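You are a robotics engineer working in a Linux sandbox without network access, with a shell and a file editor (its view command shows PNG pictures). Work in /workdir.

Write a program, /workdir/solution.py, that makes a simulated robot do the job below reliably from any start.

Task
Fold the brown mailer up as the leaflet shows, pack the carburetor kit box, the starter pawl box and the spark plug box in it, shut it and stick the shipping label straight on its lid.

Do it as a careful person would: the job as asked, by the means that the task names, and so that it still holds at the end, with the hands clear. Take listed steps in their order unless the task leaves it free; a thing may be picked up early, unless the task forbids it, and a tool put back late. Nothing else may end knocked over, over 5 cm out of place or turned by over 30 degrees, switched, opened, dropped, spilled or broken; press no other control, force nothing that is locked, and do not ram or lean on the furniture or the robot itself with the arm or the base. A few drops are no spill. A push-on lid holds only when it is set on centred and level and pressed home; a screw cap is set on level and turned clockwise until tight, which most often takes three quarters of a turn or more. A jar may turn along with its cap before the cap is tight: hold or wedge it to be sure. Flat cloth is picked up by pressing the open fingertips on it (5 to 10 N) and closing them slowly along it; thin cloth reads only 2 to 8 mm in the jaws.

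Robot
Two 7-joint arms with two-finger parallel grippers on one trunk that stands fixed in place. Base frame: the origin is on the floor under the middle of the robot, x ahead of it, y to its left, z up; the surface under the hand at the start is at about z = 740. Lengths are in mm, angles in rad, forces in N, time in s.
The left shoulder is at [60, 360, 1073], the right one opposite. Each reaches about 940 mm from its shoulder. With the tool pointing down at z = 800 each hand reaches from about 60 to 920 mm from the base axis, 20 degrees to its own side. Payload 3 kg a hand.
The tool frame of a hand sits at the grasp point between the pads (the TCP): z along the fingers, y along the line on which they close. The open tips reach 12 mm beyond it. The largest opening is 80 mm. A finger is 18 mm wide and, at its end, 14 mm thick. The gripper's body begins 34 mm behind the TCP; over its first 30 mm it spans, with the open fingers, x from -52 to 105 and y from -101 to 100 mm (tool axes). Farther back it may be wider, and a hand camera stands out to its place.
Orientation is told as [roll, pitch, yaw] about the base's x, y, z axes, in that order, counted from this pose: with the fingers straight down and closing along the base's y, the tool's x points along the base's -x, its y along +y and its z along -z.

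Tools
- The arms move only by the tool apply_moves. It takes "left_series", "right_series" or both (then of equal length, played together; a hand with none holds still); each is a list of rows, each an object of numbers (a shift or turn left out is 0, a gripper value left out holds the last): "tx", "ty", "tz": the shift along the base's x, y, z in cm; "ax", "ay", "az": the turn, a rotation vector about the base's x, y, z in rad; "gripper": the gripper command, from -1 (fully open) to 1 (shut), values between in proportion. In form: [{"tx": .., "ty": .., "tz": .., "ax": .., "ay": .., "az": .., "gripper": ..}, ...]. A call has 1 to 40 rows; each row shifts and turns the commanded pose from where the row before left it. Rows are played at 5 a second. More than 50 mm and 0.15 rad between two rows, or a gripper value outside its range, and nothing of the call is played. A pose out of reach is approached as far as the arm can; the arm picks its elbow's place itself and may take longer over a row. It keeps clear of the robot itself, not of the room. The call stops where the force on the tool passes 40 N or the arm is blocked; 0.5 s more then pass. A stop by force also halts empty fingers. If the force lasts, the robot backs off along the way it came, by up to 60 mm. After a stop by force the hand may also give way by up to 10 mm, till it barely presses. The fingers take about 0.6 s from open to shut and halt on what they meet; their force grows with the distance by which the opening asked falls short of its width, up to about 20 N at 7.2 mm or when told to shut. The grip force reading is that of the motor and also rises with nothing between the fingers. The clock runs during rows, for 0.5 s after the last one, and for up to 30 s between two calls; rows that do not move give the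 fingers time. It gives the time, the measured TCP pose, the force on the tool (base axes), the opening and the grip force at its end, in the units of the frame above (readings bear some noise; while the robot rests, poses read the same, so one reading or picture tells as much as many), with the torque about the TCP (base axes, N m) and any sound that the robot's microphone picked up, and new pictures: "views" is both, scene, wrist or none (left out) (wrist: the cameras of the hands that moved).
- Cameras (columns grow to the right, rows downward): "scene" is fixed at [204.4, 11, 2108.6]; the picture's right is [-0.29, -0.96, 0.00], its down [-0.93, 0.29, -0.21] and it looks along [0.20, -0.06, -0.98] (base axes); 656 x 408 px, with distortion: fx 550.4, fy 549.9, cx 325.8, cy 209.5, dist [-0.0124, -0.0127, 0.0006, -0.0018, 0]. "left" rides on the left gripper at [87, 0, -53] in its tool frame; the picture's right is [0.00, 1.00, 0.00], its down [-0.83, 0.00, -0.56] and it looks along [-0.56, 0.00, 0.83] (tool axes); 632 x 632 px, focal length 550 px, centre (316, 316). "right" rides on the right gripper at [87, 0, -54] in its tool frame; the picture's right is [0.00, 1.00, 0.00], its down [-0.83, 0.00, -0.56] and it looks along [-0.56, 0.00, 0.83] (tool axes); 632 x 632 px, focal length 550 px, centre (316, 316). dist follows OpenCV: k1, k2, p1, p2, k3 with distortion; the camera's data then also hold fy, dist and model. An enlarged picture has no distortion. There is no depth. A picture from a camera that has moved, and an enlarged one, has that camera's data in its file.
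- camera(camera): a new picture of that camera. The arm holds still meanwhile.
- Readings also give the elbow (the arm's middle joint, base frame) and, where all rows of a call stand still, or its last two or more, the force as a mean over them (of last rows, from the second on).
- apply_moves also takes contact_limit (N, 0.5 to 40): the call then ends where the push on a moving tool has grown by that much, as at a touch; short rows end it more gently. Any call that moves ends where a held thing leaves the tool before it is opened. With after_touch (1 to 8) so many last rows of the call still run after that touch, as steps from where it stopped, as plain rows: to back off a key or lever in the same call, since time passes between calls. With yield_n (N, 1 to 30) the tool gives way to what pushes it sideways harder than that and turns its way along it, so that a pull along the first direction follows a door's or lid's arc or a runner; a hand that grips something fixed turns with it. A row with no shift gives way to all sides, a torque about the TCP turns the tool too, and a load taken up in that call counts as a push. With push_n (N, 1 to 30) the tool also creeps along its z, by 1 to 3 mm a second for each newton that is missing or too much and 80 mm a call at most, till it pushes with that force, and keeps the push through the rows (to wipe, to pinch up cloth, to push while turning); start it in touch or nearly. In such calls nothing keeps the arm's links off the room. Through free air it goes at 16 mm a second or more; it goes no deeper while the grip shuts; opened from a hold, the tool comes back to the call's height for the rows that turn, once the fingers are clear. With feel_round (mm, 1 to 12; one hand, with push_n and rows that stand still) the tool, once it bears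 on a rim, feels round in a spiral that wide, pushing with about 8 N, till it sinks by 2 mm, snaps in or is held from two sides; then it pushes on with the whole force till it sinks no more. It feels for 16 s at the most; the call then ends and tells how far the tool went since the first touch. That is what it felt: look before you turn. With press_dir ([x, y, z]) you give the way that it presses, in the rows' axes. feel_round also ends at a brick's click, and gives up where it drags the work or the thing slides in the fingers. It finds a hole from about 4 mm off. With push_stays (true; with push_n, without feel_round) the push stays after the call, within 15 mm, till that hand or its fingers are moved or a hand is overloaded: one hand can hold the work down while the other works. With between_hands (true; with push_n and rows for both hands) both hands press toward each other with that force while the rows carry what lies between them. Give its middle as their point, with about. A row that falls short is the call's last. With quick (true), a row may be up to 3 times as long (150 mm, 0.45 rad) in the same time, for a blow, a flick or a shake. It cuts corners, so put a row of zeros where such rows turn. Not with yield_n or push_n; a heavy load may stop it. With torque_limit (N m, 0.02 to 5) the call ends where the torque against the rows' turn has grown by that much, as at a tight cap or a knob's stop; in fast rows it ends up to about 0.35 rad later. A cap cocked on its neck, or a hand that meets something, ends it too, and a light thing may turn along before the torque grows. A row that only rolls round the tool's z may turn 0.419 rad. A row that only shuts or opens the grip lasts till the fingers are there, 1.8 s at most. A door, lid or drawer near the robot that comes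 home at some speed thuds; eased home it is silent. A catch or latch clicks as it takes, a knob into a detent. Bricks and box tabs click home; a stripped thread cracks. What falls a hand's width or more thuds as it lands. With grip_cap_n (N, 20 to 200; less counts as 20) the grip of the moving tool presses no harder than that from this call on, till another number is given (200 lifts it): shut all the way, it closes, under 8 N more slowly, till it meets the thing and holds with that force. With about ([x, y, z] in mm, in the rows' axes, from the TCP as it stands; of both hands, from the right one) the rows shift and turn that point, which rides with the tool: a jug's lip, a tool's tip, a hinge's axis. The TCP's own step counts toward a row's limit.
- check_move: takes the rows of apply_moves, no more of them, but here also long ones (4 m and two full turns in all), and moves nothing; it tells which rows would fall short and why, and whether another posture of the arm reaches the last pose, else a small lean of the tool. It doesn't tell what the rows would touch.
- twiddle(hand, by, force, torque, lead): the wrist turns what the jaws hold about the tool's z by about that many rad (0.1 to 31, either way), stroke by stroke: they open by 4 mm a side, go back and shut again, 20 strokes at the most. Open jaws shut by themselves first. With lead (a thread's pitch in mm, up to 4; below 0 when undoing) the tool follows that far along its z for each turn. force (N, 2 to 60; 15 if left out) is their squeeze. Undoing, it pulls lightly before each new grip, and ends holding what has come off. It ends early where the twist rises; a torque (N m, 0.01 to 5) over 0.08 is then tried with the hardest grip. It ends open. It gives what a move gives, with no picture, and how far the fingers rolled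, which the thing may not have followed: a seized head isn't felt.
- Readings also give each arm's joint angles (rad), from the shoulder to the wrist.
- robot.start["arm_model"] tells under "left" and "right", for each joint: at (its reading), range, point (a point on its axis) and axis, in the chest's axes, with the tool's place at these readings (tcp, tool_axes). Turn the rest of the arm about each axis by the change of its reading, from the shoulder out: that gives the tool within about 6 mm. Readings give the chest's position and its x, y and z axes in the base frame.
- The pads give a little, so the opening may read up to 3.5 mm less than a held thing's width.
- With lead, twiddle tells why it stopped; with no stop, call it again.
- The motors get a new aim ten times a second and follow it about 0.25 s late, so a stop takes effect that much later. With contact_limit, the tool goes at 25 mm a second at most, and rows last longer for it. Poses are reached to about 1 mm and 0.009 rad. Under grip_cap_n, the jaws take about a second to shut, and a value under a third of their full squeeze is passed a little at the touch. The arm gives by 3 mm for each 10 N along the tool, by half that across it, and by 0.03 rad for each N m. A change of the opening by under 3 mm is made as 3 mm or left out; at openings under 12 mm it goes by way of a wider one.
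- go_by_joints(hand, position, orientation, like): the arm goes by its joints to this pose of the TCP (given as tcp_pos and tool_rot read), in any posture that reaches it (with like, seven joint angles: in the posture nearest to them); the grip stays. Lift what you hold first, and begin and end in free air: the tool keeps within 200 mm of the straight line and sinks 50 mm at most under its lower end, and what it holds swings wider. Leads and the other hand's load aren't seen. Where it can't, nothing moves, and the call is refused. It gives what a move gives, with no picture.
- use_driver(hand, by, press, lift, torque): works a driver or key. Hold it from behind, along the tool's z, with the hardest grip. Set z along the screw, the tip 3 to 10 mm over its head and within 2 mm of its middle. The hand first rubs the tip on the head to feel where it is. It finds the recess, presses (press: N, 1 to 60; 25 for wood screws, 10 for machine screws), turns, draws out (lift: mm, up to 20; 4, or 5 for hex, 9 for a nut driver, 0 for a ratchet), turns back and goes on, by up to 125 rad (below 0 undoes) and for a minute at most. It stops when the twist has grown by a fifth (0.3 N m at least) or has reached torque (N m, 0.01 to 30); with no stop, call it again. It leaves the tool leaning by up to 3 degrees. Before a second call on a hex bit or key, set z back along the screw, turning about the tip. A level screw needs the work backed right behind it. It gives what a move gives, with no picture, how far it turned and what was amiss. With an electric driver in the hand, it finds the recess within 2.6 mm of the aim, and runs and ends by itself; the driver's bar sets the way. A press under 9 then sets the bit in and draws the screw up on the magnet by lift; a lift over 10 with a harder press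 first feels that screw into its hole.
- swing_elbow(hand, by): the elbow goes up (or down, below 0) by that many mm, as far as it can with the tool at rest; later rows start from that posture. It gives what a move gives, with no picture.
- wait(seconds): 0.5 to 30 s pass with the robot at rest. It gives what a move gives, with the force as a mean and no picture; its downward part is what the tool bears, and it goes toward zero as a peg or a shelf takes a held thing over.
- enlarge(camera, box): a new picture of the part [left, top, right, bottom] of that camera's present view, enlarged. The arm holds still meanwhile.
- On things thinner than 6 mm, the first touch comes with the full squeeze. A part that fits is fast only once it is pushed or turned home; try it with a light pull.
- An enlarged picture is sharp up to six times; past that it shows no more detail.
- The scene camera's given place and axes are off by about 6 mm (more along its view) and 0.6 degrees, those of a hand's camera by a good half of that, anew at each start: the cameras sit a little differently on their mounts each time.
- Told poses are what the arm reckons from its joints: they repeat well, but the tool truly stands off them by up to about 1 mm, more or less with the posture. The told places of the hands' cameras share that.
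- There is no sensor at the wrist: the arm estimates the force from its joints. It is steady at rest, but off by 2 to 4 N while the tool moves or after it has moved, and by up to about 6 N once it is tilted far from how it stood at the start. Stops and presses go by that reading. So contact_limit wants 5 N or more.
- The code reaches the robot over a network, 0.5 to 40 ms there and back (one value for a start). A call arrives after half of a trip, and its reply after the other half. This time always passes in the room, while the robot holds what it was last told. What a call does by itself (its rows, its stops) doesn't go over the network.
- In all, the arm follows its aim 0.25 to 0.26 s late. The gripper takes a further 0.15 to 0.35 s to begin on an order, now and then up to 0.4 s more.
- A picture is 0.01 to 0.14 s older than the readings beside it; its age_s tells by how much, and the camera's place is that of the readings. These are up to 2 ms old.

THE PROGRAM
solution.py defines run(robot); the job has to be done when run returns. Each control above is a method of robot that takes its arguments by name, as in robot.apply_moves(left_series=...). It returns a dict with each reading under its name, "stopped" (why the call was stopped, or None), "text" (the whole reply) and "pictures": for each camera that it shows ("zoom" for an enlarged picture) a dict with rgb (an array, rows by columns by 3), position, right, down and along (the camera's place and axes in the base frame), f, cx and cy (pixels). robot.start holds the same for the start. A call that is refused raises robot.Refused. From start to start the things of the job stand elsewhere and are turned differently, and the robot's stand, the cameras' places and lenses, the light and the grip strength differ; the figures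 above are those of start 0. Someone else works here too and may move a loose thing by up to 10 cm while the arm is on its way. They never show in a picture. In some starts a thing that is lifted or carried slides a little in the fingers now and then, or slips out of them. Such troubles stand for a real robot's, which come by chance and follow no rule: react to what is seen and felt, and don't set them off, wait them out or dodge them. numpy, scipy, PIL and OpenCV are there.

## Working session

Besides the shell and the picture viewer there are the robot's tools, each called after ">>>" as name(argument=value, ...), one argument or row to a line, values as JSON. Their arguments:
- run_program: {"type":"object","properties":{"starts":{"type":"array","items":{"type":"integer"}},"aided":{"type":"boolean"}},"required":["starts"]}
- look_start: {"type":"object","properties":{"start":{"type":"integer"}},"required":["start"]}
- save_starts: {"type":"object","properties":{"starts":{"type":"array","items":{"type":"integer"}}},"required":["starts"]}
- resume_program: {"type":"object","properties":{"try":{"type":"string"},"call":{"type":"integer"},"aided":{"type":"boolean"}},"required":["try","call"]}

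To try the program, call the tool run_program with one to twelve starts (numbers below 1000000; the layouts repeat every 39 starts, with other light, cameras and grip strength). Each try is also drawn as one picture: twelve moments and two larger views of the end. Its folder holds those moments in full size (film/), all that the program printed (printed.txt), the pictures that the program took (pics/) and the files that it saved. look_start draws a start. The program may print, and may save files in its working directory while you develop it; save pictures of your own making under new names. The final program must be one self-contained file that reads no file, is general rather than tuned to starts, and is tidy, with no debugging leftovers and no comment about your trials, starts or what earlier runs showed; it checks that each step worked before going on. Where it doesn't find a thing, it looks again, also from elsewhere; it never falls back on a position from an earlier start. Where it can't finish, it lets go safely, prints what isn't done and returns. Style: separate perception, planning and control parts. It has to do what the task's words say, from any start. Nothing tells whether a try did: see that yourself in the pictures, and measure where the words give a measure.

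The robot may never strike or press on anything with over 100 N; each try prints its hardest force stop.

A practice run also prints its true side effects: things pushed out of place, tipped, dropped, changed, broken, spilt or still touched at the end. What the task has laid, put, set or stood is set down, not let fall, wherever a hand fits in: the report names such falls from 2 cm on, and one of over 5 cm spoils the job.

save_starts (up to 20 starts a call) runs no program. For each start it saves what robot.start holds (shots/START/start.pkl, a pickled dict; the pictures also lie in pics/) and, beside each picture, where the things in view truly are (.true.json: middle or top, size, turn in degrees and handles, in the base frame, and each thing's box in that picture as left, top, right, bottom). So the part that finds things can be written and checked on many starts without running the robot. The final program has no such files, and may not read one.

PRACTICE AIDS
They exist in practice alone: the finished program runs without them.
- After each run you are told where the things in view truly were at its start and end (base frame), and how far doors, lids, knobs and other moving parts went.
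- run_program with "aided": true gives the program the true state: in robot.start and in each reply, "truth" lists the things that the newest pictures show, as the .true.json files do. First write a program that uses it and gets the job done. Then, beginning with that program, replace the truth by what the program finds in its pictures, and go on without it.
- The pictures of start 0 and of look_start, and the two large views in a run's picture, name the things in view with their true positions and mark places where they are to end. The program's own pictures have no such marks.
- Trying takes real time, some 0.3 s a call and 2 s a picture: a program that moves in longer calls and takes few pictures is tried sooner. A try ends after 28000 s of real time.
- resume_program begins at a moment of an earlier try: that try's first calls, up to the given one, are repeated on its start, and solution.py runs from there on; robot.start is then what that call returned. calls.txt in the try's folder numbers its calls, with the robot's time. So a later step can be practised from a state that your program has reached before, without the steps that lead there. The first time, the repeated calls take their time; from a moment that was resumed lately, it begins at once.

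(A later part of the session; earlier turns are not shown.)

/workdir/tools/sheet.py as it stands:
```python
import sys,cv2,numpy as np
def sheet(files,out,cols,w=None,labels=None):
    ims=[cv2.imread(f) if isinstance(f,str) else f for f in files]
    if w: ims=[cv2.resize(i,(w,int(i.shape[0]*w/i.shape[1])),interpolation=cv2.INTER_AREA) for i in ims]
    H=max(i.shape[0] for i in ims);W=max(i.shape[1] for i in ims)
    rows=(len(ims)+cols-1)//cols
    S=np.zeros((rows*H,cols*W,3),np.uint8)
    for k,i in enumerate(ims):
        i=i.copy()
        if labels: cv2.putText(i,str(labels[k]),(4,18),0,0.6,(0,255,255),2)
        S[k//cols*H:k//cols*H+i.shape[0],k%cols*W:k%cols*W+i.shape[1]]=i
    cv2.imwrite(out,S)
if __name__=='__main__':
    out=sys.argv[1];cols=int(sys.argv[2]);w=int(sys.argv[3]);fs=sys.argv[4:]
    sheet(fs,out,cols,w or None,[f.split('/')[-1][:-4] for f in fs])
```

```bash
cd /workdir && cat src/50_job.py
```

```text
# ======================================================================================
# The job
# ======================================================================================

ENDS = {-1: "front", 1: "back"}
ATTEMPTS = 3


class Workplace:
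    """What is known of the things on the table, and the motions that several steps share."""

    def __init__(self, robot):
        self.arms = Arms(robot)
        self.eyes = Eyes(self.arms)
        self.mailer = self.edge = self.label = self.places = None
        self.boxes, self.packed = {}, {}

    def frame(self, hand):
        return self.mailer.frame.of(hand)

    def fold(self, crease):
        return self.mailer.folds[crease]

    @property
    def feeder(self):
        return self.label.outline(FEEDER)

    def look(self, worked=None):
        """Find the mailer anew; `worked` gives the expected angles of creases that have moved."""
        expected = self.mailer.folded(worked or {})
        mailer = track_mailer(self.eyes.around(expected), expected, worked or {})
        if mailer is None:
            raise Failed("the mailer is not where it was expected")
        self.mailer = mailer

    def check(self, crease, least):
        if self.fold(crease) < least:
            raise Failed(f"the {crease} stays at {self.fold(crease):.0f} degrees")

    def view_from(self, hand, target, turn, height=260):
        self.arms.travel(hand, viewing_pose(hand, target, turn, height))
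        return [self.eyes.take(hand), self.eyes.take("scene")]

    def search(self, finder, views, hand):
        """What `finder` finds in the views, or else in new ones from all over this hand's side."""
        found = finder(views)
        for x, y in itertools.product((480, 700), (430, 230)):
            if found is None:
                views = views + self.view_from(hand, (x, -SIDE[hand] * y), 90, 300)
                found = finder(views)
        if found is None:
            raise Failed("it is nowhere to be seen")
        return found

    def stand_by(self, *hands):
        for hand in hands:
            pose = standby_pose(hand, self.mailer, self.arms.aim[hand].width)
            if np.linalg.norm(pose.p - self.arms.aim[hand].p) > 15:
                self.arms.travel(hand, pose)

    def go_round(self, hand, pose):
        """Travel to a pose, round the lid if that stands up."""
        path = round_the_lid(hand, self.mailer, self.arms.aim[hand], pose)
        self.arms.travel(hand, *path if self.fold("back wall") > 20 else [pose])

    def press(self, hand, pose, force):
        """Hold the card down; `pose` has the fingertips at the table's height."""
        self.arms.travel(hand, pose + 125 * Z)
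        self.arms.go(hand, *[pose + height * Z for height in (90, 60, 40, 29, 22)])
        self.arms.hold_down(hand, force)

    def pinch(self, hand, across=0):
        """Take the front wall; returns the frame in which the hand holds it."""
        frame = self.frame(hand).moved(-across)
        self.arms.travel(hand, wall_pinch(frame, 40, height=120), swivel=40)
        self.arms.go(hand, wall_pinch(frame, 40, height=70), wall_pinch(frame, 36), step=15)
        self.arms.go(hand, *[wall_pinch(frame, width) for width in (18, 18, 8, 8, 8, 0, 0, 0, 0)])
        if not 1.5 < self.arms.width(hand) < 4.5:
            raise Failed("the fingers missed the front wall")
        return frame

    def unpinch(self, hand, frame):
        self.arms.go(hand, *[wall_pinch(frame, 30)] * 4, wall_pinch(frame, 30, height=130), step=25)

    def shift(self, hand, frame, place):
        """Slide the pinched mailer along the table; returns the frame in which the hand now holds it."""
        goal = Mailer(*place, -90, self.mailer.folds)
        if np.hypot(goal.x - self.mailer.x, goal.y - self.mailer.y) < 12 and abs(wrap(self.mailer.yaw + 90)) < 4:
            return frame
        frame = goal.frame.of(hand).moved(*self.frame(hand).local(frame.origin)[:2])
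        self.arms.go(hand, wall_pinch(frame, 0), step=8, turn=2)
        self.mailer = goal
        return frame

    def back_off(self):
        """Let go, and get both hands clear of the work."""
        for hand in HANDS:
            try:
                self.arms.resume_from_measured(hand)
                if self.arms.force(hand)[2] > 9:
                    self.arms.go(hand, self.arms.aim[hand] + 12 * Z)
                self.arms.grip(hand, min(self.arms.width(hand) + 24, 80))
                if self.arms.aim[hand].p[2] < TABLE + 130:
                    self.arms.go(hand, self.arms.aim[hand].drawn_back(70), step=15)
                self.arms.lift(hand, max(TABLE + 190 - self.arms.aim[hand].p[2], 15))
            except Failed as failure:
                print(f"The {hand} hand is held up: {failure}")
        for hand in sorted(HANDS, key=lambda hand: self.arms.aim[hand].p[1] * SIDE[hand]):
            self.arms.travel(hand, standby_pose(hand, self.mailer, 80) if self.mailer else rest_pose(hand))


class Job(Workplace):
    """The steps of the job. Each checks its result, and can be begun again after `back_off`."""

    def steps(self):
        step = functools.partial
        return [("find the things", self.survey),
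                ("slide the blank to the table's edge", self.place_blank),
                ("fold the front wall up", self.fold_front_wall),
                ("raise the lid", self.raise_lid),
                ("fold the back wall up", self.fold_back_wall),
                *[(f"fold the {hand} {ENDS[end]} ear in", step(self.fold_ear, hand, end))
                  for hand in ("right", "left") for end in (1, -1)],
                *[(f"roll the {hand} side in", step(self.roll_side, hand)) for hand in HANDS],
                *[(f"pack the {name}", step(self.pack, name)) for name in BOX_SIZES],
                *[(f"fold the {hand} lid wing in", step(self.fold_wing, hand)) for hand in HANDS],
                ("fold the tuck flap", self.fold_flap),
                ("shut the lid", self.shut_lid),
                ("stick the label on the lid", self.stick_label)]

    # ---- finding the things, and sliding the blank

    def survey(self):
        for hand in HANDS:
            self.arms.unfold(hand, rest_pose(hand))
        views = [self.eyes.take(camera) for camera in ("scene", *HANDS)]
        blank = self.search(find_blank, views, "left")
        views.append(self.eyes.close_up(blank.corners))
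        for hand in HANDS:
            for turn in (0, 180):
                views += self.view_from(hand, place_of(blank)[:2], turn)
            self.arms.travel(hand, rest_pose(hand))
        self.mailer = self.eyes.calibrate(views, blank)
        if self.mailer is None:
            raise Failed("the pictures of the blank do not agree")
        self.edge = find_table_edge(views)
        self.label = self.search(find_label, views, "right")
        for name in BOX_SIZES:
            self.boxes[name] = self.search(lambda views: find_box(views, name, self.edge), views, "left")

    def place_blank(self):
        self.places = plan_work_places(self.edge, self.feeder, self.mailer.y)
        for _ in range(8):
            path = plan_slide(place_of(self.mailer), self.places, self.edge, self.feeder, self.boxes.values())
            hindering = np.flatnonzero(boxes_in_the_way(path, self.places, self.boxes.values()))
            if len(hindering):
                self.park_box(list(self.boxes)[hindering[0]], path)
            elif np.all(abs(path[-1] - path[0]) < (6, 15, 3)):
                return
            else:
                self.stroke(path)
        raise Failed("the blank does not follow the hands")

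    def stroke(self, path):
        """Slide the blank under both hands, along as much of the path as they can follow."""
        count, grasp = plan_stroke(path, self.edge, self.feeder)
        if count < 2:
            raise Failed("the hands find no place on the blank")
        hovering = pressing_poses(path[0], grasp, 150)
        for hand in sorted(HANDS, key=lambda hand: -np.linalg.norm(hovering[hand].p - self.arms.aim[OTHER[hand]].p)):
            self.arms.travel(hand, hovering[hand])
        self.look()
        if np.linalg.norm(wrap(place_of(self.mailer) - path[0])) > 8:
            return
        self.arms.move({hand: [pose + height * Z for height in (110, 70, 40, 24, 16)]
                        for hand, pose in pressing_poses(path[0], grasp, 0).items()})
        self.arms.move({hand: [self.arms.aim[hand]] * 8 for hand in HANDS}, push_n=8, **DOWNWARD)
        poses = {hand: [pressing_poses(place, grasp, 0)[hand] for place in path[:count]] for hand in HANDS}
        self.arms.move({hand: [pose + (self.arms.aim[hand].p - poses[hand][0].p) for pose in poses[hand][1:]]
                        for hand in HANDS}, step=16, push_n=8, **DOWNWARD)
        self.arms.move({hand: [self.arms.aim[hand] + height * Z for height in (12, 160)] for hand in HANDS})
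        for hand in HANDS:
            self.arms.resume_from_measured(hand)
        self.mailer = blank_at(path[count - 1])
        self.look()

    # ---- the small boxes

    def find_box_again(self, name):
        """The box as seen from close above it, and the hand that stands there."""
        box = self.boxes[name]
        for _ in range(4):
            hand = "left" if box.y > self.mailer.y - 100 else "right"
            if np.linalg.norm(self.arms.aim[hand].p[:2] - box[:2]) > 110:
                self.go_round(hand, box_grasp(hand, box, 125, 16))
            else:
                self.arms.travel(hand, box_grasp(hand, box, 125, 16))
            views = [self.eyes.take(hand), self.eyes.take("scene")]
            seen = self.search(lambda views: find_box(views, name, self.edge), views, hand)
            self.boxes[name] = seen
            if np.linalg.norm(box_grasp(hand, seen, 125, 16).p - self.arms.aim[hand].p) < 25:
                return seen, hand
            box = seen
        raise Failed(f"the {name} does not keep still")

    def pick_box(self, name):
        """Lift a box; returns the hand that holds it."""
        for opening in (16, 10, 16, 10):
            box, hand = self.find_box_again(name)
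            self.arms.go(hand, box_grasp(hand, box, 80, opening), box_grasp(hand, box, 28, opening), step=25)
            if not self.arms.go(hand, box_grasp(hand, box, 0, opening), step=5, contact_limit=8)["stopped"]:
                self.arms.grip(hand, box.size[1] - 8)
                if abs(self.arms.width(hand) - box.size[1]) < 5:
                    self.arms.go(hand, box_grasp(hand, box, 105, -8), step=22, carrying=True)
                    return hand
                self.arms.grip(hand, box.size[1] + opening)
            self.arms.lift(hand, 100)
        raise Failed(f"the fingers do not get hold of the {name}")

    def carry(self, hand, box, pose):
        self.go_round(hand, pose)
        if self.arms.width(hand) < box.size[1] - 5.5:
            raise Dropped("the box has slipped out of the fingers")

    def park_box(self, name, path):
        others = [box for other, box in self.boxes.items() if other != name]
        spot = plan_parking(self.boxes[name], others, path, self.places, self.edge)
        if spot is None:
            raise Failed(f"there is no room for the {name}")
        for hand in HANDS:
            self.arms.travel(hand, rest_pose(hand))
        hand = self.pick_box(name)
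        spot = self.boxes[name]._replace(x=spot.x, y=spot.y)
        self.carry(hand, spot, box_grasp(hand, spot, 60, -8))
        self.arms.go(hand, *[box_grasp(hand, spot, above, -8) for above in (35, 18, 9, 4, 2)], carrying=True)
        self.boxes[name] = spot
        self.arms.go(hand, *[box_grasp(hand, spot, 2, 16)] * 4, box_grasp(hand, spot, 125, 16), step=30)

    def pack(self, name):
        hand = self.pick_box(name)
        box, frame = self.boxes[name], self.mailer.frame
        shut, opened = box.size[1] - 8, box.size[1] + 12
        self.carry(hand, box, packing_pose(frame, name, 95, shut))
        self.arms.go(hand, *[packing_pose(frame, name, above, shut) for above in (70, 45, 25, 13, 6, 2, 0)],
                     carrying=True)
        self.arms.go(hand, *[packing_pose(frame, name, 0, opened)] * 4, packing_pose(frame, name, 125, opened),
                     step=25)
        self.look()

    # ---- the front and back walls

    def fold_front_wall(self):
        aside = np.clip(self.mailer.y - np.interp(self.mailer.x, (360, 440), (25, -80)), -40, 32)
        frame = self.frame("right").moved(aside)
        outside = behind(frame, -1, WALL_CREASE + WALL + 12, 0, 28)
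        self.stand_by("left")
        self.arms.travel("right", outside + 110 * Z, ready_for=on_wall(frame, -1, 70))
        self.press("left", self.frame("left").pose(-aside, 21, 0, 180, (14, 26)), 27)
        self.arms.go("right", *[outside + height * Z for height in (75, 45, 28, 20)])
        if self.arms.go("right", outside + -12 * Z, step=5, contact_limit=7)["stopped"]:
            raise Failed("the blank does not overhang the table")
        self.arms.go("right", *[under_front_wall(frame, angle) for angle in (0, 8, 18, 30, 42, 52)],
                     *[on_wall(frame, -1, angle) for angle in range(70, 151, 10)], step=8)
        self.arms.wait(6)
        self.arms.go("right", *[on_wall(frame, -1, angle) for angle in (125, 100, 70)], step=15)
        self.arms.lift("right", 90)
        self.arms.lift("left", 130)
        self.arms.travel("left", scoop(self.frame("left"), 125, 150))
        self.look({"front wall": 84})
        self.check("front wall", 72)

    def hold_base(self):
        self.press("right", self.frame("right").pose(-20, -30, 0, 0, (0, -10)), 25)

    def raise_lid(self):
        """Tip the blank to get a finger under the tuck flap, and swing that up."""
        self.arms.travel("left", scoop(self.frame("left"), 125, 150))
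        held = self.shift("right", self.pinch("right", 126), self.places.back)
        self.look()
        frame, tipped = self.frame("left"), functools.partial(tipping_blank, self.frame("right"), wall_pinch(held, 0))
        self.arms.move({"right": [tipped(angle) for angle in (4, 8, 12, 15, 15, 15)],
                        "left": [scoop(frame, *place) for place in
                                 ((120, 130), (115, 110), (108, 90), (100, 70), (90, 14), (60, 12))]}, step=10, turn=4)
        self.arms.move({"right": [tipped(angle) for angle in (10, 5, 2, 0)],
                        "left": [scoop(frame, 62, 14), *[scoop_swing(frame, angle) for angle in (12, 16, 21)]]},
                       step=7, turn=2.5)
        self.unpinch("right", held)
        self.hold_base()
        self.arms.go("left", *[scoop_swing(frame, angle) for angle in range(25, 106, 5)], step=10)
        self.arms.wait(4)
        self.arms.go("left", *[behind_flap(frame.moved(32), angle) for angle in (100, 88, 75, 65, 55, 44)], step=15)
        self.look({"back wall": 50, "lid": 10, "tuck flap": 0})
        self.check("back wall", 35)

    def fold_back_wall(self):
        frame = self.frame("left").moved(32)
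        if self.arms.force("right")[2] < 9:
            self.hold_base()
        way = way_behind_lid(frame, self.mailer.folds)
        self.arms.go("left", *way, step=15)
        self.arms.go("left", *[on_wall(frame, 1, angle) for angle in (80, 90, 100, 110, 120, 130, 140, 145, 150)],
                     step=5)
        self.arms.wait(10)
        self.arms.go("left", *[on_wall(frame, 1, angle) for angle in (130, 110, 90, 70)],
                     behind(frame, 1, 162, 45, 30), leanest("left", lambda lean: behind(frame, 1, 222, 160, lean), 20),
                     step=12)
        self.arms.go("left", self.arms.aim["left"] + frame.way(230, -20, 20))
        self.arms.lift("right", 140)
        self.stand_by("right", "left")
        self.look({"back wall": 75, "lid": -22, "tuck flap": 0})
        self.check("back wall", 60)
        if np.linalg.norm(vec(*self.places.sides) - self.mailer[:2]) > 12:
            self.unpinch("right", self.shift("right", self.pinch("right"), self.places.sides))
            self.stand_by("right")
            self.look()

    # ---- the ears and the sides

    def fold_ear(self, hand, end):
        other, ear = OTHER[hand], f"{hand} {ENDS[end]} ear"
        frame, wall, first = self.frame(hand), self.fold(f"{ENDS[end]} wall"), self.fold(ear) - 8
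        start = on_ear(frame, end, wall, first, 7)
        self.arms.travel(hand, start.drawn_back(130), swivel=55 if end > 0 else 30)
        if end > 0:
            self.press(other, strip_holder(self.frame(other), 0), 12)
        else:
            held = self.pinch(other)
            self.arms.go(other, wall_pinch(held, 0) + -3.5 * Z)
        self.arms.go(hand, *[start.drawn_back(distance) for distance in (95, 60, 36, 20, 9, 0)])
        self.arms.go(hand, *[on_ear(frame, end, wall, angle) for angle in range(0, 151, 15) if angle > first], step=8)
        self.arms.wait(6)
        self.arms.go(hand, *[on_ear(frame, end, wall, angle) for angle in (130, 110, 90, 70)],
                     on_ear(frame, end, wall, 70, 6), step=12)
        self.arms.go(hand, self.arms.aim[hand].drawn_back(65), step=25)
        self.stand_by(hand)
        if end > 0:
            self.arms.lift(other, 130)
        else:
            self.unpinch(other, held)
        self.look({ear: 88})
        self.check(ear, 72)

    def raise_side(self, hand, held):
        """The other hand tips the mailer, so that a finger gets under the side strip."""
        frame, other = self.frame(hand), OTHER[hand]
        self.arms.move({other: [wall_pinch(held, 0, roll) for roll in (4, 8, 12, 12, 12, 12)],
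                        hand: [under_strip(frame, *place) for place in
                               ((250, 110), (250, 100), (250, 90), (250, 80), (242, 65), (224, 65))]}, step=10, turn=4)
        self.arms.move({other: [wall_pinch(held, 0, roll) for roll in (8, 4, 0)],
                        hand: [under_strip(frame, u, 65) for u in (223, 220, 216)]}, turn=2)
        self.arms.go(hand, *[on_side(frame, *key) for key in SIDE_RAISING], step=8)

    def square_back_wall(self, hand):
        """Press on a back ear's top edge, and so draw the back wall upright and keep it there."""
        frame, wall = self.frame(hand), self.fold("back wall")
        self.arms.travel(hand, on_ear_top(frame, wall, 70) + frame.way(0, -25), on_ear_top(frame, wall, 35))
        self.arms.go(hand, on_ear_top(frame, wall, 8), step=9)
        options = dict(push_n=14, push_stays=True, **DOWNWARD)
        self.arms.go(hand, *[self.arms.aim[hand]] * 7, **options)
        offset = self.arms.aim[hand].p - on_ear_top(frame, wall).p
        self.arms.go(hand, *[on_ear_top(frame, angle) + offset for angle in (*np.linspace(wall, 92, 8)[1:], 92)],
                     **options)

    def roll_side(self, hand):
        other, strip = OTHER[hand], [f"{hand} {part}" for part in ("outer wall", "wall top", "inner wall")]
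        first = self.fold(f"{other} inner wall") < 45
        self.arms.travel(hand, under_strip(self.frame(hand), 255, 135))
        held = self.pinch(other)
        self.look()
        self.raise_side(hand, held)
        frame = self.frame(hand)
        if first:
            self.arms.go(hand, *[on_side(frame, *key) for key in SIDE_CREASING], step=10)
            self.unpinch(other, held)
            self.square_back_wall(other)
            self.look({"back wall": 90, strip[0]: 36, strip[1]: 3, strip[2]: 3})
            frame = self.frame(hand)
            self.arms.go(hand, on_side(frame, *SIDE_RAISING[-1]), step=8)
        for step, keys in SIDE_ROLLING:
            self.arms.go(hand, *[on_side(frame, *key) for key in keys], step=step, turn=5)
        self.arms.go(hand, *[round_side(frame, 28.5, width) for width in (19, 15, 12, 12, 0, 0, 0, 0, 0)],
                     step=7, turn=5)
        doubled = self.arms.width(hand)
        self.arms.go(hand, *[round_side(frame, height, 7) for height in (25, 22, 20, 19, 19, 19, 17.5, 17.5)])
        self.arms.go(hand, *[round_side(frame, 17.5, 12)] * 5)
        self.arms.go(hand, *[self.arms.aim[hand].grip(30)] * 4, frame.pose(96, 0, 130, width=30), step=25)
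        if first:
            self.arms.lift(other, 80)
        else:
            self.arms.go(hand, frame.pose(170, -10, 150, width=30))
            self.stand_by(hand)
            self.unpinch(other, self.shift(other, held, self.places.packing))
        self.stand_by(*HANDS)
        self.look({"back wall": 86, **dict.fromkeys(strip, 90)})
        if not 7 < doubled < 11.5 or self.fold(strip[1]) + self.fold(strip[2]) < 168:
            raise Failed("the inner wall has not locked")

    # ---- the lid

    def pinch_flap(self, hand):
        frame, lid, flap = self.frame(hand), Lid.of(self.mailer), self.fold("tuck flap")
        self.arms.travel(hand, flap_pinch(frame, lid, flap, 100, 50) + frame.way(90, -30),
                         flap_pinch(frame, lid, flap, 85, 50), swivel=40)
        self.arms.go(hand, flap_pinch(frame, lid, flap, 30, 50), step=15)
        self.arms.go(hand, *[flap_pinch(frame, lid, flap, 30, width) for width in (20, 20, 0, 0, 0, 0, 0)])
        if not 1.5 < self.arms.width(hand) < 4.5:
            raise Failed("the fingers missed the tuck flap")

    def release_flap(self, hand):
        opened = self.arms.aim[hand].grip(40)
        self.arms.go(hand, *[opened] * 4, opened.drawn_back(60), step=20)
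        self.arms.go(hand, opened.drawn_back(70) + self.frame(hand).way(130, -20))

    def fold_wing(self, hand):
        wing, frame, lid = f"{hand} lid wing", self.frame(hand), Lid.of(self.mailer)
        first = self.fold(wing) - 18
        self.stand_by(hand)
        self.pinch_flap(OTHER[hand])
        self.arms.travel(hand, on_wing(frame, lid, first, 90) + frame.way(40, -20), on_wing(frame, lid, first, 60),
                         swivel=62)
        self.arms.go(hand, on_wing(frame, lid, first), step=15)
        self.arms.go(hand, *[on_wing(frame, lid, angle) for angle in range(0, 151, 15) if angle > first], step=9)
        self.arms.wait(5)
        self.arms.go(hand, *[on_wing(frame, lid, angle) for angle in (130, 110, 90, 75)],
                     on_wing(frame, lid, 75, 70), step=14)
        self.arms.go(hand, self.arms.aim[hand] + frame.way(110, -60))
        self.stand_by(hand)
        self.release_flap(OTHER[hand])
        self.stand_by(OTHER[hand])
        self.look({wing: 90, "lid": self.fold("lid")})
        self.check(wing, 80)

    def hold_rim(self):
        frame = self.frame("right")
        self.arms.travel("right", rim_holder(frame, 120) + frame.way(20, -10), swivel=40)
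        self.arms.go("right", rim_holder(frame, 80), step=9)
        self.arms.hold_down("right", 18, 8)

    def fold_flap(self):
        frame, lid, first = self.frame("left"), Lid.of(self.mailer), self.fold("tuck flap")
        self.hold_rim()
        self.pinch_flap("left")
        self.arms.go("left", *[flap_pinch(frame, lid.at(np.interp(flap - first, (0, 50), (lid.slope, 47))), flap, 30, 0)
                               for flap in range(10, 111, 10) if flap > first])
        self.arms.wait(4)
        self.arms.go("left", *[flap_pinch(frame, lid.at(slope), flap, 30, 0)
                               for slope, flap in ((49, 100), (52, 85), (56, 68))])
        opened = self.arms.aim["left"].grip(36)
        self.arms.go("left", *[opened] * 4, opened.drawn_back(55), step=20)
        self.look({"lid": 56 - lid.wall, "tuck flap": 65})
        self.check("tuck flap", 45)

    def shut_lid(self):
        frame, lid, flap = self.frame("left"), Lid.of(self.mailer), self.fold("tuck flap")
        if self.arms.force("right")[2] < 9:
            self.hold_rim()
        self.arms.travel("left", peg(frame, lid.at(85), flap, 25, 60), peg(frame, lid, flap, 25, 45),
                         peg(frame, lid, flap, 25, 20), swivel=40)
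        self.arms.go("left", *[peg(frame, lid.at(lid.slope + turned), angle, loose) for turned, angle, loose in
                               ((0, flap, 25), (4, 85, 16), (10, 100, 8), (18, 112, 2))], step=8)
        self.arms.go("left", *[peg(frame, lid.at(slope), 112) for slope in (100, 110, 120, 130, 140, 150, 155, 160)],
                     step=9)
        pegged = self.arms.aim["left"]
        _, v, z = frame.local(pegged.p + pegged.axes @ vec(0, pegged.width / 2, TIP))
        self.arms.go("left", on_lid(frame, v - 3, z - 3, 24), on_lid(frame, -28, 80, 10), on_lid(frame, -32, 72), step=4)
        self.arms.go("left", on_lid(frame, -32, 65), step=2)
        self.arms.go("left", on_lid(frame, -32, 140), step=20)
        self.arms.lift("right", 80)
        self.stand_by(*HANDS)
        self.look({"back wall": 90, "lid": 90, "tuck flap": 90})
        if Lid.of(self.mailer).slope < 176:
            raise Failed("the lid stays open")

    # ---- the label

    def pick_label(self):
        """Take the label by the end that overhangs the feeder; returns how it is held."""
        self.arms.travel("right", viewing_pose("right", self.label.origin[:2], 90, 230))
        frame = self.label = self.search(find_label, [self.eyes.take("right"), self.eyes.take("scene")], "right")
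        nip = plan_nip(self.arms.kinematics["right"], frame)
        v, z = -50 + 14 * sin(nip.lean), -14 * cos(nip.lean) - 3
        width = (4 - z) / sin(nip.lean)
        self.arms.travel("right", nip.pose(frame, -45, 110, width), ready_for=nip.pose(frame, -40, -13))
        self.arms.go("right", nip.pose(frame, v - 22, z + 30, width), nip.pose(frame, v - 22, z, width), step=20)
        self.arms.go("right", nip.pose(frame, v, z, width), step=6)
        self.arms.go("right", nip.pose(frame, v, z + 9, width), nip.pose(frame, v, z + 14, width / 2),
                     *[nip.pose(frame, v + 2, z + 18)] * 4, step=5)
        self.arms.go("right", *[nip.pose(frame, *place) for place in ((-30, 30), (-15, 70), (-5, 130))], step=12)
        return nip

    def stick_label(self):
        nip = self.pick_label()
        frame = Frame(self.mailer.frame.point(20, 2), self.mailer.yaw, height=TABLE + RIM + 1)
        self.arms.travel("right", nip.pose(frame, -4, 140), ready_for=nip.pose(frame, -32, 14))
        self.look()
        self.arms.go("right", *[nip.pose(frame, *place) for place in ((-4, 75), (-14, 50), (-32, 14))], step=8)
        self.arms.go("right", *[nip.pose(frame, -32, 14, 16)] * 4, nip.pose(frame, -64, 16, 16),
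                     nip.pose(frame, -94, 40, 16), step=7)
        self.arms.lift("right", 90)
        self.stand_by("right")
        self.look()


def carry_out(job, steps):
    """Do the steps in turn, each up to three times; returns those that are not done."""
    for index, (name, step) in enumerate(steps):
        for _ in range(ATTEMPTS):
            try:
                step()
                break
            except Failed as failure:
                print(f"Trying to {name}: {failure}")
                job.back_off()
        else:
            return steps[index:]
    return []


def run(robot):
    job = Job(robot)
    undone = carry_out(job, job.steps())
    print("Not done: " + "; ".join(name for name, _ in undone) if undone else "The job is done.")
```

```bash
cd /workdir && cat src/20_perception.py; cat tools/dump.py; cat tools/logs.sh; cat tools/tr.py; cat tools/ed.py; nproc; free -g
```

```text
# ======================================================================================
# Perception
# ======================================================================================

CARD_WARMTH = 0.44                       # log(red / blue) of the card, over that of the grey table


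def robot_spheres(arms):
    """Spheres (x, y, z, radius) that cover both arms."""
    spheres = []
    for hand in HANDS:
        pose = arms.pose(hand)
        tool = [(0, side * (pose.width / 2 + out), z, radius) for side in (-1, 1)
                for out, z, radius in ((7, 6, 14), (7, -8, 15), (12, -24, 19))]
        tool += [(0, y, z, 29) for y in range(-88, 89, 22) for z in (-52, -85)]
        tool += [(x, 0, -70, 28) for x in (-36, 45, 90)] + [(0, 0, z, 54) for z in range(-135, -270, -40)]
        spheres += [(*pose.p + pose.axes @ sphere[:3], sphere[3]) for sphere in tool]
        joints = arms.kinematics[hand].forward(arms.joints(hand))[2]
        links = [joints[0] - 330 * Z, joints[0], joints[3], joints[4], pose.drawn_back(215).p]
        for start, end in zip(links, links[1:]):
            spheres += [(*point, 95) for point in np.linspace(start, end, 7)]
    return np.array(spheres)


class View:
    """A picture with its camera. `mount` holds the axes in which the camera's error is constant."""

    def __init__(self, camera, picture, mount, spheres):
        self.camera, self.mount = camera, mount
        self.told = (np.array(picture["position"]),
                     np.array([picture["right"], picture["down"], picture["along"]]))
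        self.position, self.axes = self.told
        self.focal = vec(picture["f"], picture.get("fy", picture["f"]))
        self.centre = vec(picture["cx"], picture["cy"]) - 0.5
        self.distortion = picture.get("dist")
        self.tone = np.log(cv2.GaussianBlur(picture["rgb"].astype(np.float32), (0, 0), 0.7) + 4)
        self.clear = np.ones(self.tone.shape[:2], np.float32)
        depths = self.depth(spheres[:, :3])
        for pixel, depth, radius in zip(self.project(spheres[:, :3]), depths, spheres[:, 3]):
            if depth > 1.2 * radius and abs(pixel).max() < 4000:
                size = radius * self.focal[0] / np.sqrt(depth ** 2 - radius ** 2)
                cv2.circle(self.clear, tuple(map(int, pixel)), int(size), 0, -1)

    def correct(self, error):
        """Shift the camera by error[:3] and turn it by error[3:]."""
        turn = Rotation.from_rotvec(self.mount @ np.radians(error[3:])).as_matrix()
        self.position, self.axes = self.told[0] + self.mount @ error[:3], self.told[1] @ turn.T

    def depth(self, points):
        return (points - self.position) @ self.axes[2]

    def project(self, points):
        local = (points - self.position) @ self.axes.T
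        plane = local[..., :2] / np.maximum(local[..., 2:], 1)
        if self.distortion is not None:
            k1, k2, p1, p2, k3 = self.distortion
            square = np.minimum((plane ** 2).sum(-1, keepdims=True), 2)
            plane = (plane * (1 + square * (k1 + square * (k2 + square * k3)))
                     + 2 * plane * (plane @ (p2, p1))[..., None] + square * (p2, p1))
        return self.centre + self.focal * plane

    def ground(self, pixels, height):
        """Where the rays through the pixels meet a level plane."""
        rays = np.insert((pixels - self.centre) / self.focal, 2, 1, -1) @ self.axes
        return self.position + rays * (height - self.position[2]) / np.minimum(rays[..., 2:], -1e-3)

    @staticmethod
    def sample(image, pixels):
        return cv2.remap(image, pixels.astype(np.float32), None, cv2.INTER_LINEAR)

    def from_above(self, image, xs, ys, height=TABLE):
        """The image as a map of a level plane; rows go along x and columns along y."""
        return self.sample(image, self.project(np.stack(np.broadcast_arrays(xs[:, None], ys, height), -1)))

    def card(self):
        """1 where the picture has the card's colour; 0 for grey things and for stronger colours."""
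        warmth = (self.tone[..., 0] - self.tone[..., 2]) / CARD_WARMTH
        return np.clip(np.minimum(warmth, 2 * (2.4 - warmth)), 0, 1)


def table_tone(view):
    """The log colour of the table in this view: the least warm of the large bright areas."""
    xs, ys = np.arange(330, 800, 5.0), np.arange(-540, 540, 5.0)
    tones = view.from_above(view.tone, xs, ys)[view.from_above(view.clear, xs, ys) > 0.9]
    tones = tones[tones[:, 1] > 4.4]
    if len(tones) < 100:
        return vec(5.15, 5.1, 5.03)
    warmth = tones[:, 0] - tones[:, 2]
    return np.median(tones[abs(warmth - np.percentile(warmth, 10)) < 0.15], 0)


def best_match(evidence, template, xs, ys, yaws):
    """The (x, y, yaw, score) at which weighted polygons lie best on a map of evidence."""
    cell = xs[1] - xs[0]
    half = int(max(np.linalg.norm(outline, axis=1).max() for outline, _ in template) / cell) + 1
    padded = cv2.copyMakeBorder(evidence, half, half, half, half, cv2.BORDER_CONSTANT, value=0)
    matches = []
    for yaw in yaws:
        kernel = np.zeros((2 * half + 1, 2 * half + 1), np.float32)
        for outline, weight in template:
            corners = Frame((0, 0), yaw).outline(outline)[:, ::-1] / cell + half
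            cv2.fillConvexPoly(kernel, np.round(corners * 16).astype(np.int32), weight, shift=4)
        _, score, _, (column, row) = cv2.minMaxLoc(cv2.matchTemplate(padded, kernel, cv2.TM_CCORR))
        matches.append((xs[row], ys[column], yaw, score / abs(kernel).sum()))
    return max(matches, key=lambda match: match[3])


def merged_map(views, images, xs, ys, height=TABLE):
    """The mean from above of one image per view, over the views in which each spot is in sight."""
    total = sum(view.from_above(image * view.clear, xs, ys, height) for view, image in zip(views, images))
    return total / np.maximum(sum(view.from_above(view.clear, xs, ys, height) for view in views), 1)


def find_blank(views):
    """The flat blank, wherever it lies, to within a few mm; None if it is not in sight."""
    xs, ys = np.arange(100, 1000, 5.0), np.arange(-560, 560, 5.0)
    evidence = merged_map(views, [2 * view.card - 1 for view in views], xs, ys)
    centre = vec(0, 60)
    template = [((panel.outline - centre) * 1.1, -0.5) for panel in PANELS.values()]
    template += [(panel.outline - centre, 1) for panel in PANELS.values()]
    yaw = best_match(evidence, template, xs, ys, range(-180, 180, 8))[2]
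    x, y, yaw, score = best_match(evidence, template, xs, ys, range(yaw - 6, yaw + 7, 2))
    return Mailer.flat(*Frame((x, y), yaw).point(*-centre)[:2], yaw) if score > 0.35 else None


def find_table_edge(views):
    """The x of the table's front edge: the farthest straight step that the cameras agree on."""
    xs, ys = np.arange(205, 520, 2.0), np.arange(-560, 560, 4.0)
    lengths = {}
    for view in views:
        usable = view.from_above(view.clear * (view.card < 0.5), xs, ys) > 0.9
        tone = view.from_above(view.tone, xs, ys)
        steps = np.clip(tone[3:] - tone[:-3], -0.08, 0.08) * (usable[3:] & usable[:-3])[..., None]
        strength = np.maximum(np.linalg.norm(cv2.blur(steps, (15, 1)), axis=2) - 0.03, 0).sum(1)
        lengths.setdefault(view.camera, []).append(cv2.dilate(strength[:, None], np.ones((3, 1)))[:, 0])
    support = np.sum([np.sqrt(np.max(found, 0)) for found in lengths.values()], 0)
    last = np.flatnonzero(support > 0.7 * support.max())[-1]
    first = max(last - 6, 0)
    return float(xs[first + np.argmax(support[first:last + 1])] + 4)


def outline_samples():
    """Points along the outline of every panel: the panel's index, the point, and the edge's way."""
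    samples = []
    for index, panel in enumerate(PANELS.values()):
        for start, end in zip(panel.outline, np.roll(panel.outline, -1, 0)):
            count = int(np.linalg.norm(end - start) / 8)
            samples += [(index, start + (end - start) * (k + 0.5) / count, unit(end - start))
                        for k in range(count)]
    return [np.array(column) for column in zip(*samples)]


EDGE_PANEL, EDGE_POINT, EDGE_WAY = outline_samples()


def edge_points(mailer):
    """The outline samples in the base frame, with their edges' ways and their panels' normals."""
    turns, shifts = (np.array(part)[EDGE_PANEL] for part in zip(*mailer.placements().values()))
    return (np.einsum("nij,nj->ni", turns[..., :2], EDGE_POINT) + shifts,
            np.einsum("nij,nj->ni", turns[..., :2], EDGE_WAY), turns[..., 2])


def draw_mailer(view, mailer, shrink=1):
    mask = np.zeros(view.clear[::shrink, ::shrink].shape, np.float32)
    for polygon in mailer.polygons().values():
        if view.depth(polygon).min() > 10:
            cv2.fillConvexPoly(mask, np.round(view.project(polygon) * 16 / shrink).astype(np.int32), 1, shift=4)
    return mask


class Matches(NamedTuple):
    """Outline samples, and where a view shows their edges."""

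    index: np.ndarray
    face: np.ndarray
    pixel: np.ndarray
    across: np.ndarray
    expected: int


def match_outline(view, mailer, reach):
    """Look for the mailer's silhouette within `reach` mm of where it is expected."""
    points, ways, normals = edge_points(mailer)
    pixels = view.project(points)
    scale = view.focal[0] / np.maximum(view.depth(points), 1)[:, None]
    along = view.project(points + ways) - pixels
    across = along[:, ::-1] * (1, -1) / (np.linalg.norm(along, axis=1, keepdims=True) + 1e-9) * scale
    sides = view.sample(draw_mailer(view, mailer), pixels[:, None] + across[:, None] * [[-4], [4]])
    outward = sides[:, 0] - sides[:, 1]
    across *= np.sign(outward)[:, None]
    face = np.sign(((view.project(points + normals) - pixels) * across).sum(1)) * CARD / 2
    pixels = view.project(points + normals * face[:, None])

    offsets = np.arange(-reach - 2, reach + 2.1, 0.5)
    lines = pixels[:, None] + across[:, None] * offsets[:, None]
    in_sight = ((abs(outward) > 0.9) & (view.sample(view.clear, lines).min(1) > 0.9)
                & (scale[:, 0] > 0.6) & (scale[:, 0] < 12))
    profile = np.mean([view.sample(view.card, lines + along[:, None] * shift) for shift in (-2, 0, 2)], 0)
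    drop = cv2.filter2D(profile, -1, vec(1, 1, 1, 1, 0, -1, -1, -1, -1)[None] / 4)
    best = 4 + np.argmax((drop * (1 - 0.4 * (offsets / reach) ** 2))[:, 4:-4], 1)
    before, peak, after = (drop[np.arange(len(best)), best + step] for step in (-1, 0, 1))
    offset = offsets[best] + np.clip(0.25 * (after - before) / np.maximum(2 * peak - before - after, 1e-3), -0.5, 0.5)
    index = np.flatnonzero(in_sight & (peak > 0.35))
    return Matches(index, face[index], (pixels + across * offset[:, None])[index],
                   (across / scale ** 2)[index], int(in_sight.sum()))


CAMERA_SPREAD = {"scene": vec(6, 6, 9, 0.6, 0.6, 0.6),
                 "left": vec(3.5, 3.5, 3.5, 0.4, 0.4, 0.4),
                 "right": vec(3.5, 3.5, 3.5, 0.4, 0.4, 0.4)}


def fit_outline(views, mailer, spread, camera_errors=None, reaches=(9, 5, 3)):
    """Move the mailer, and the creases named in `spread`, till its outline lies on the pictures.

    With `camera_errors` given, the errors of those cameras are fitted too, in place.
    Returns the mailer and the share of the expected outline that was found.
    """
    creases, cameras = list(spread), list(camera_errors or ())
    sigma = np.concatenate([(8, 8, 4), list(spread.values()), *(CAMERA_SPREAD[name] for name in cameras)])
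    prior = np.concatenate([mailer[:3], [mailer.folds[name] for name in creases], np.zeros(6 * len(cameras))])

    def unpack(values):
        for name, error in zip(cameras, values[3 + len(creases):].reshape(-1, 6)):
            camera_errors[name] = error
        for view in views:
            if view.camera in cameras:
                view.correct(camera_errors[view.camera])
        return Mailer(*values[:3], mailer.folds).folded(dict(zip(creases, values[3:])))

    def misses(values):
        points, _, normals = edge_points(unpack(values))
        return np.concatenate([
            ((view.project(points[m.index] + normals[m.index] * m.face[:, None]) - m.pixel) * m.across).sum(1)
            for view, m in zip(views, matches)])

    values = prior.copy()
    for reach in reaches:
        matches = [match_outline(view, unpack(values), reach) for view in views]
        miss = misses(values)
        jacobian = np.array([(misses(values + step) - miss) / 0.01 for step in np.diag(sigma * 0.01)]).T
        change = np.zeros(len(values))
        for tolerance in (reach, reach / 2, reach / 4, reach / 4):
            weight = 0.3 / (1 + ((miss + jacobian @ change) / tolerance) ** 2) ** 2
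            change = np.linalg.solve((jacobian.T * weight) @ jacobian + np.eye(len(values)),
                                     (prior - values) / sigma - (jacobian.T * weight) @ miss)
        values = values + change * sigma
    found = np.sum(abs(misses(values)) < 2)
    return unpack(values), found / max(sum(m.expected for m in matches), 30)
import sys,pickle,glob,json;sys.path.insert(0,'/workdir');sys.path.insert(0,'/workdir/tools')
exec(''.join(open(f).read() for f in sorted(glob.glob('/workdir/src/[1-5]*.py'))+['/workdir/src/90_dev.py']).replace('def run(','def run_('))
from sheet import sheet
def load(r):return pickle.load(open(f'/workdir/runs/{r}/dump.pkl','rb'))
def mkview(raw,D,errors=None):
    cam,p,mount,sph=raw;rgb=cv2.imdecode(p['rgb'],1)[...,::-1];v=View(cam,{**p,'rgb':rgb},mount,sph);v.tone-=D['tones'][cam];v.rgb=rgb;v.correct((errors or D['errors'])[cam]);return v
def overlay(v,*ms,w=None):
    im=np.ascontiguousarray(v.rgb[...,::-1]*(.6+.4*v.clear[...,None])).astype(np.uint8)
    for m,c in zip(ms,((0,255,0),(0,0,255),(255,0,0))):
        for P in (m.polygons().values() if m else []):
            if v.depth(P).min()>10:cv2.polylines(im,[np.round(v.project(P)*16).astype(np.int32)],True,c,1,cv2.LINE_AA,4)
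    return cv2.resize(im,None,fx=w/max(im.shape),fy=w/max(im.shape),interpolation=cv2.INTER_AREA) if w else im
#!/bin/bash
# logs.sh run from_step
for r in /workdir/runs/$1_start*; do echo "== ${r##*/}"; awk -v s=${2:-0} '/ --- /{if($4>=s)p=1} p' $r/log.txt | tail -n ${3:-99} | sed 's/(the readings are.*//;s/approached as far as the arm can//' | cut -c1-190; done
import sys,pickle,numpy as np
np.set_printoptions(precision=1,suppress=True,linewidth=250)
r,a,b=sys.argv[1],int(sys.argv[2]),int(sys.argv[3]);D=pickle.load(open(f'/workdir/runs/{r}/dump.pkl','rb'))
def short(n): return n.replace('left ','L').replace('right ','R').replace(' wall','').replace('wall ','').replace('front ear','fe').replace('back ear','be').replace('lid wing','wg').replace(' flap','')
for t in D['trace']:
    if a<=t['n']<=b:
        s=f"#{t['n']} {t.get('clock',0):.0f} {t['call'][:8]} {(t['at'] or [''])[0]}"
        for h in (t['hands'] if len(sys.argv)<5 else ('left','right')):
            if h+'_tcp_pos' in t:s+=f" |{h[0]} {np.array(t[h+'_tcp_pos'])} F{np.array(t[h+'_wrist_force']).round(0)} w{t[h+'_grip_width']}"
        T=t['truth']
        if T:s+=' '+' '.join(f"{short(k)}={v['now']:.0f}" for k,v in T.items() if abs(v.get('now',0))>2)
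        print(s,*t['notes'])
import glob
def sub(a,b,f=None):
    fs=[g for g in ([f] if f else sorted(glob.glob('/workdir/src/*.py'))) if a in open(g).read()]
    assert len(fs)==1 and open(fs[0]).read().count(a)==1,(a[:70],fs)
    s=open(fs[0]).read();open(fs[0],'w').write(s.replace(a,b))
def between(a,z,b):
    """replace from a up to (not including) z"""
    fs=[g for g in sorted(glob.glob('/workdir/src/*.py')) if a in open(g).read()];assert len(fs)==1,(a,fs)
    s=open(fs[0]).read();assert s.count(a)==1,a;i=s.index(a);j=s.index(z,i+1) if z else len(s);open(fs[0],'w').write(s[:i]+b+s[j:])
2
               total        used        free      shared  buff/cache   available
Mem:               3           0           3           0           0           3
Swap:              0           0           0
```

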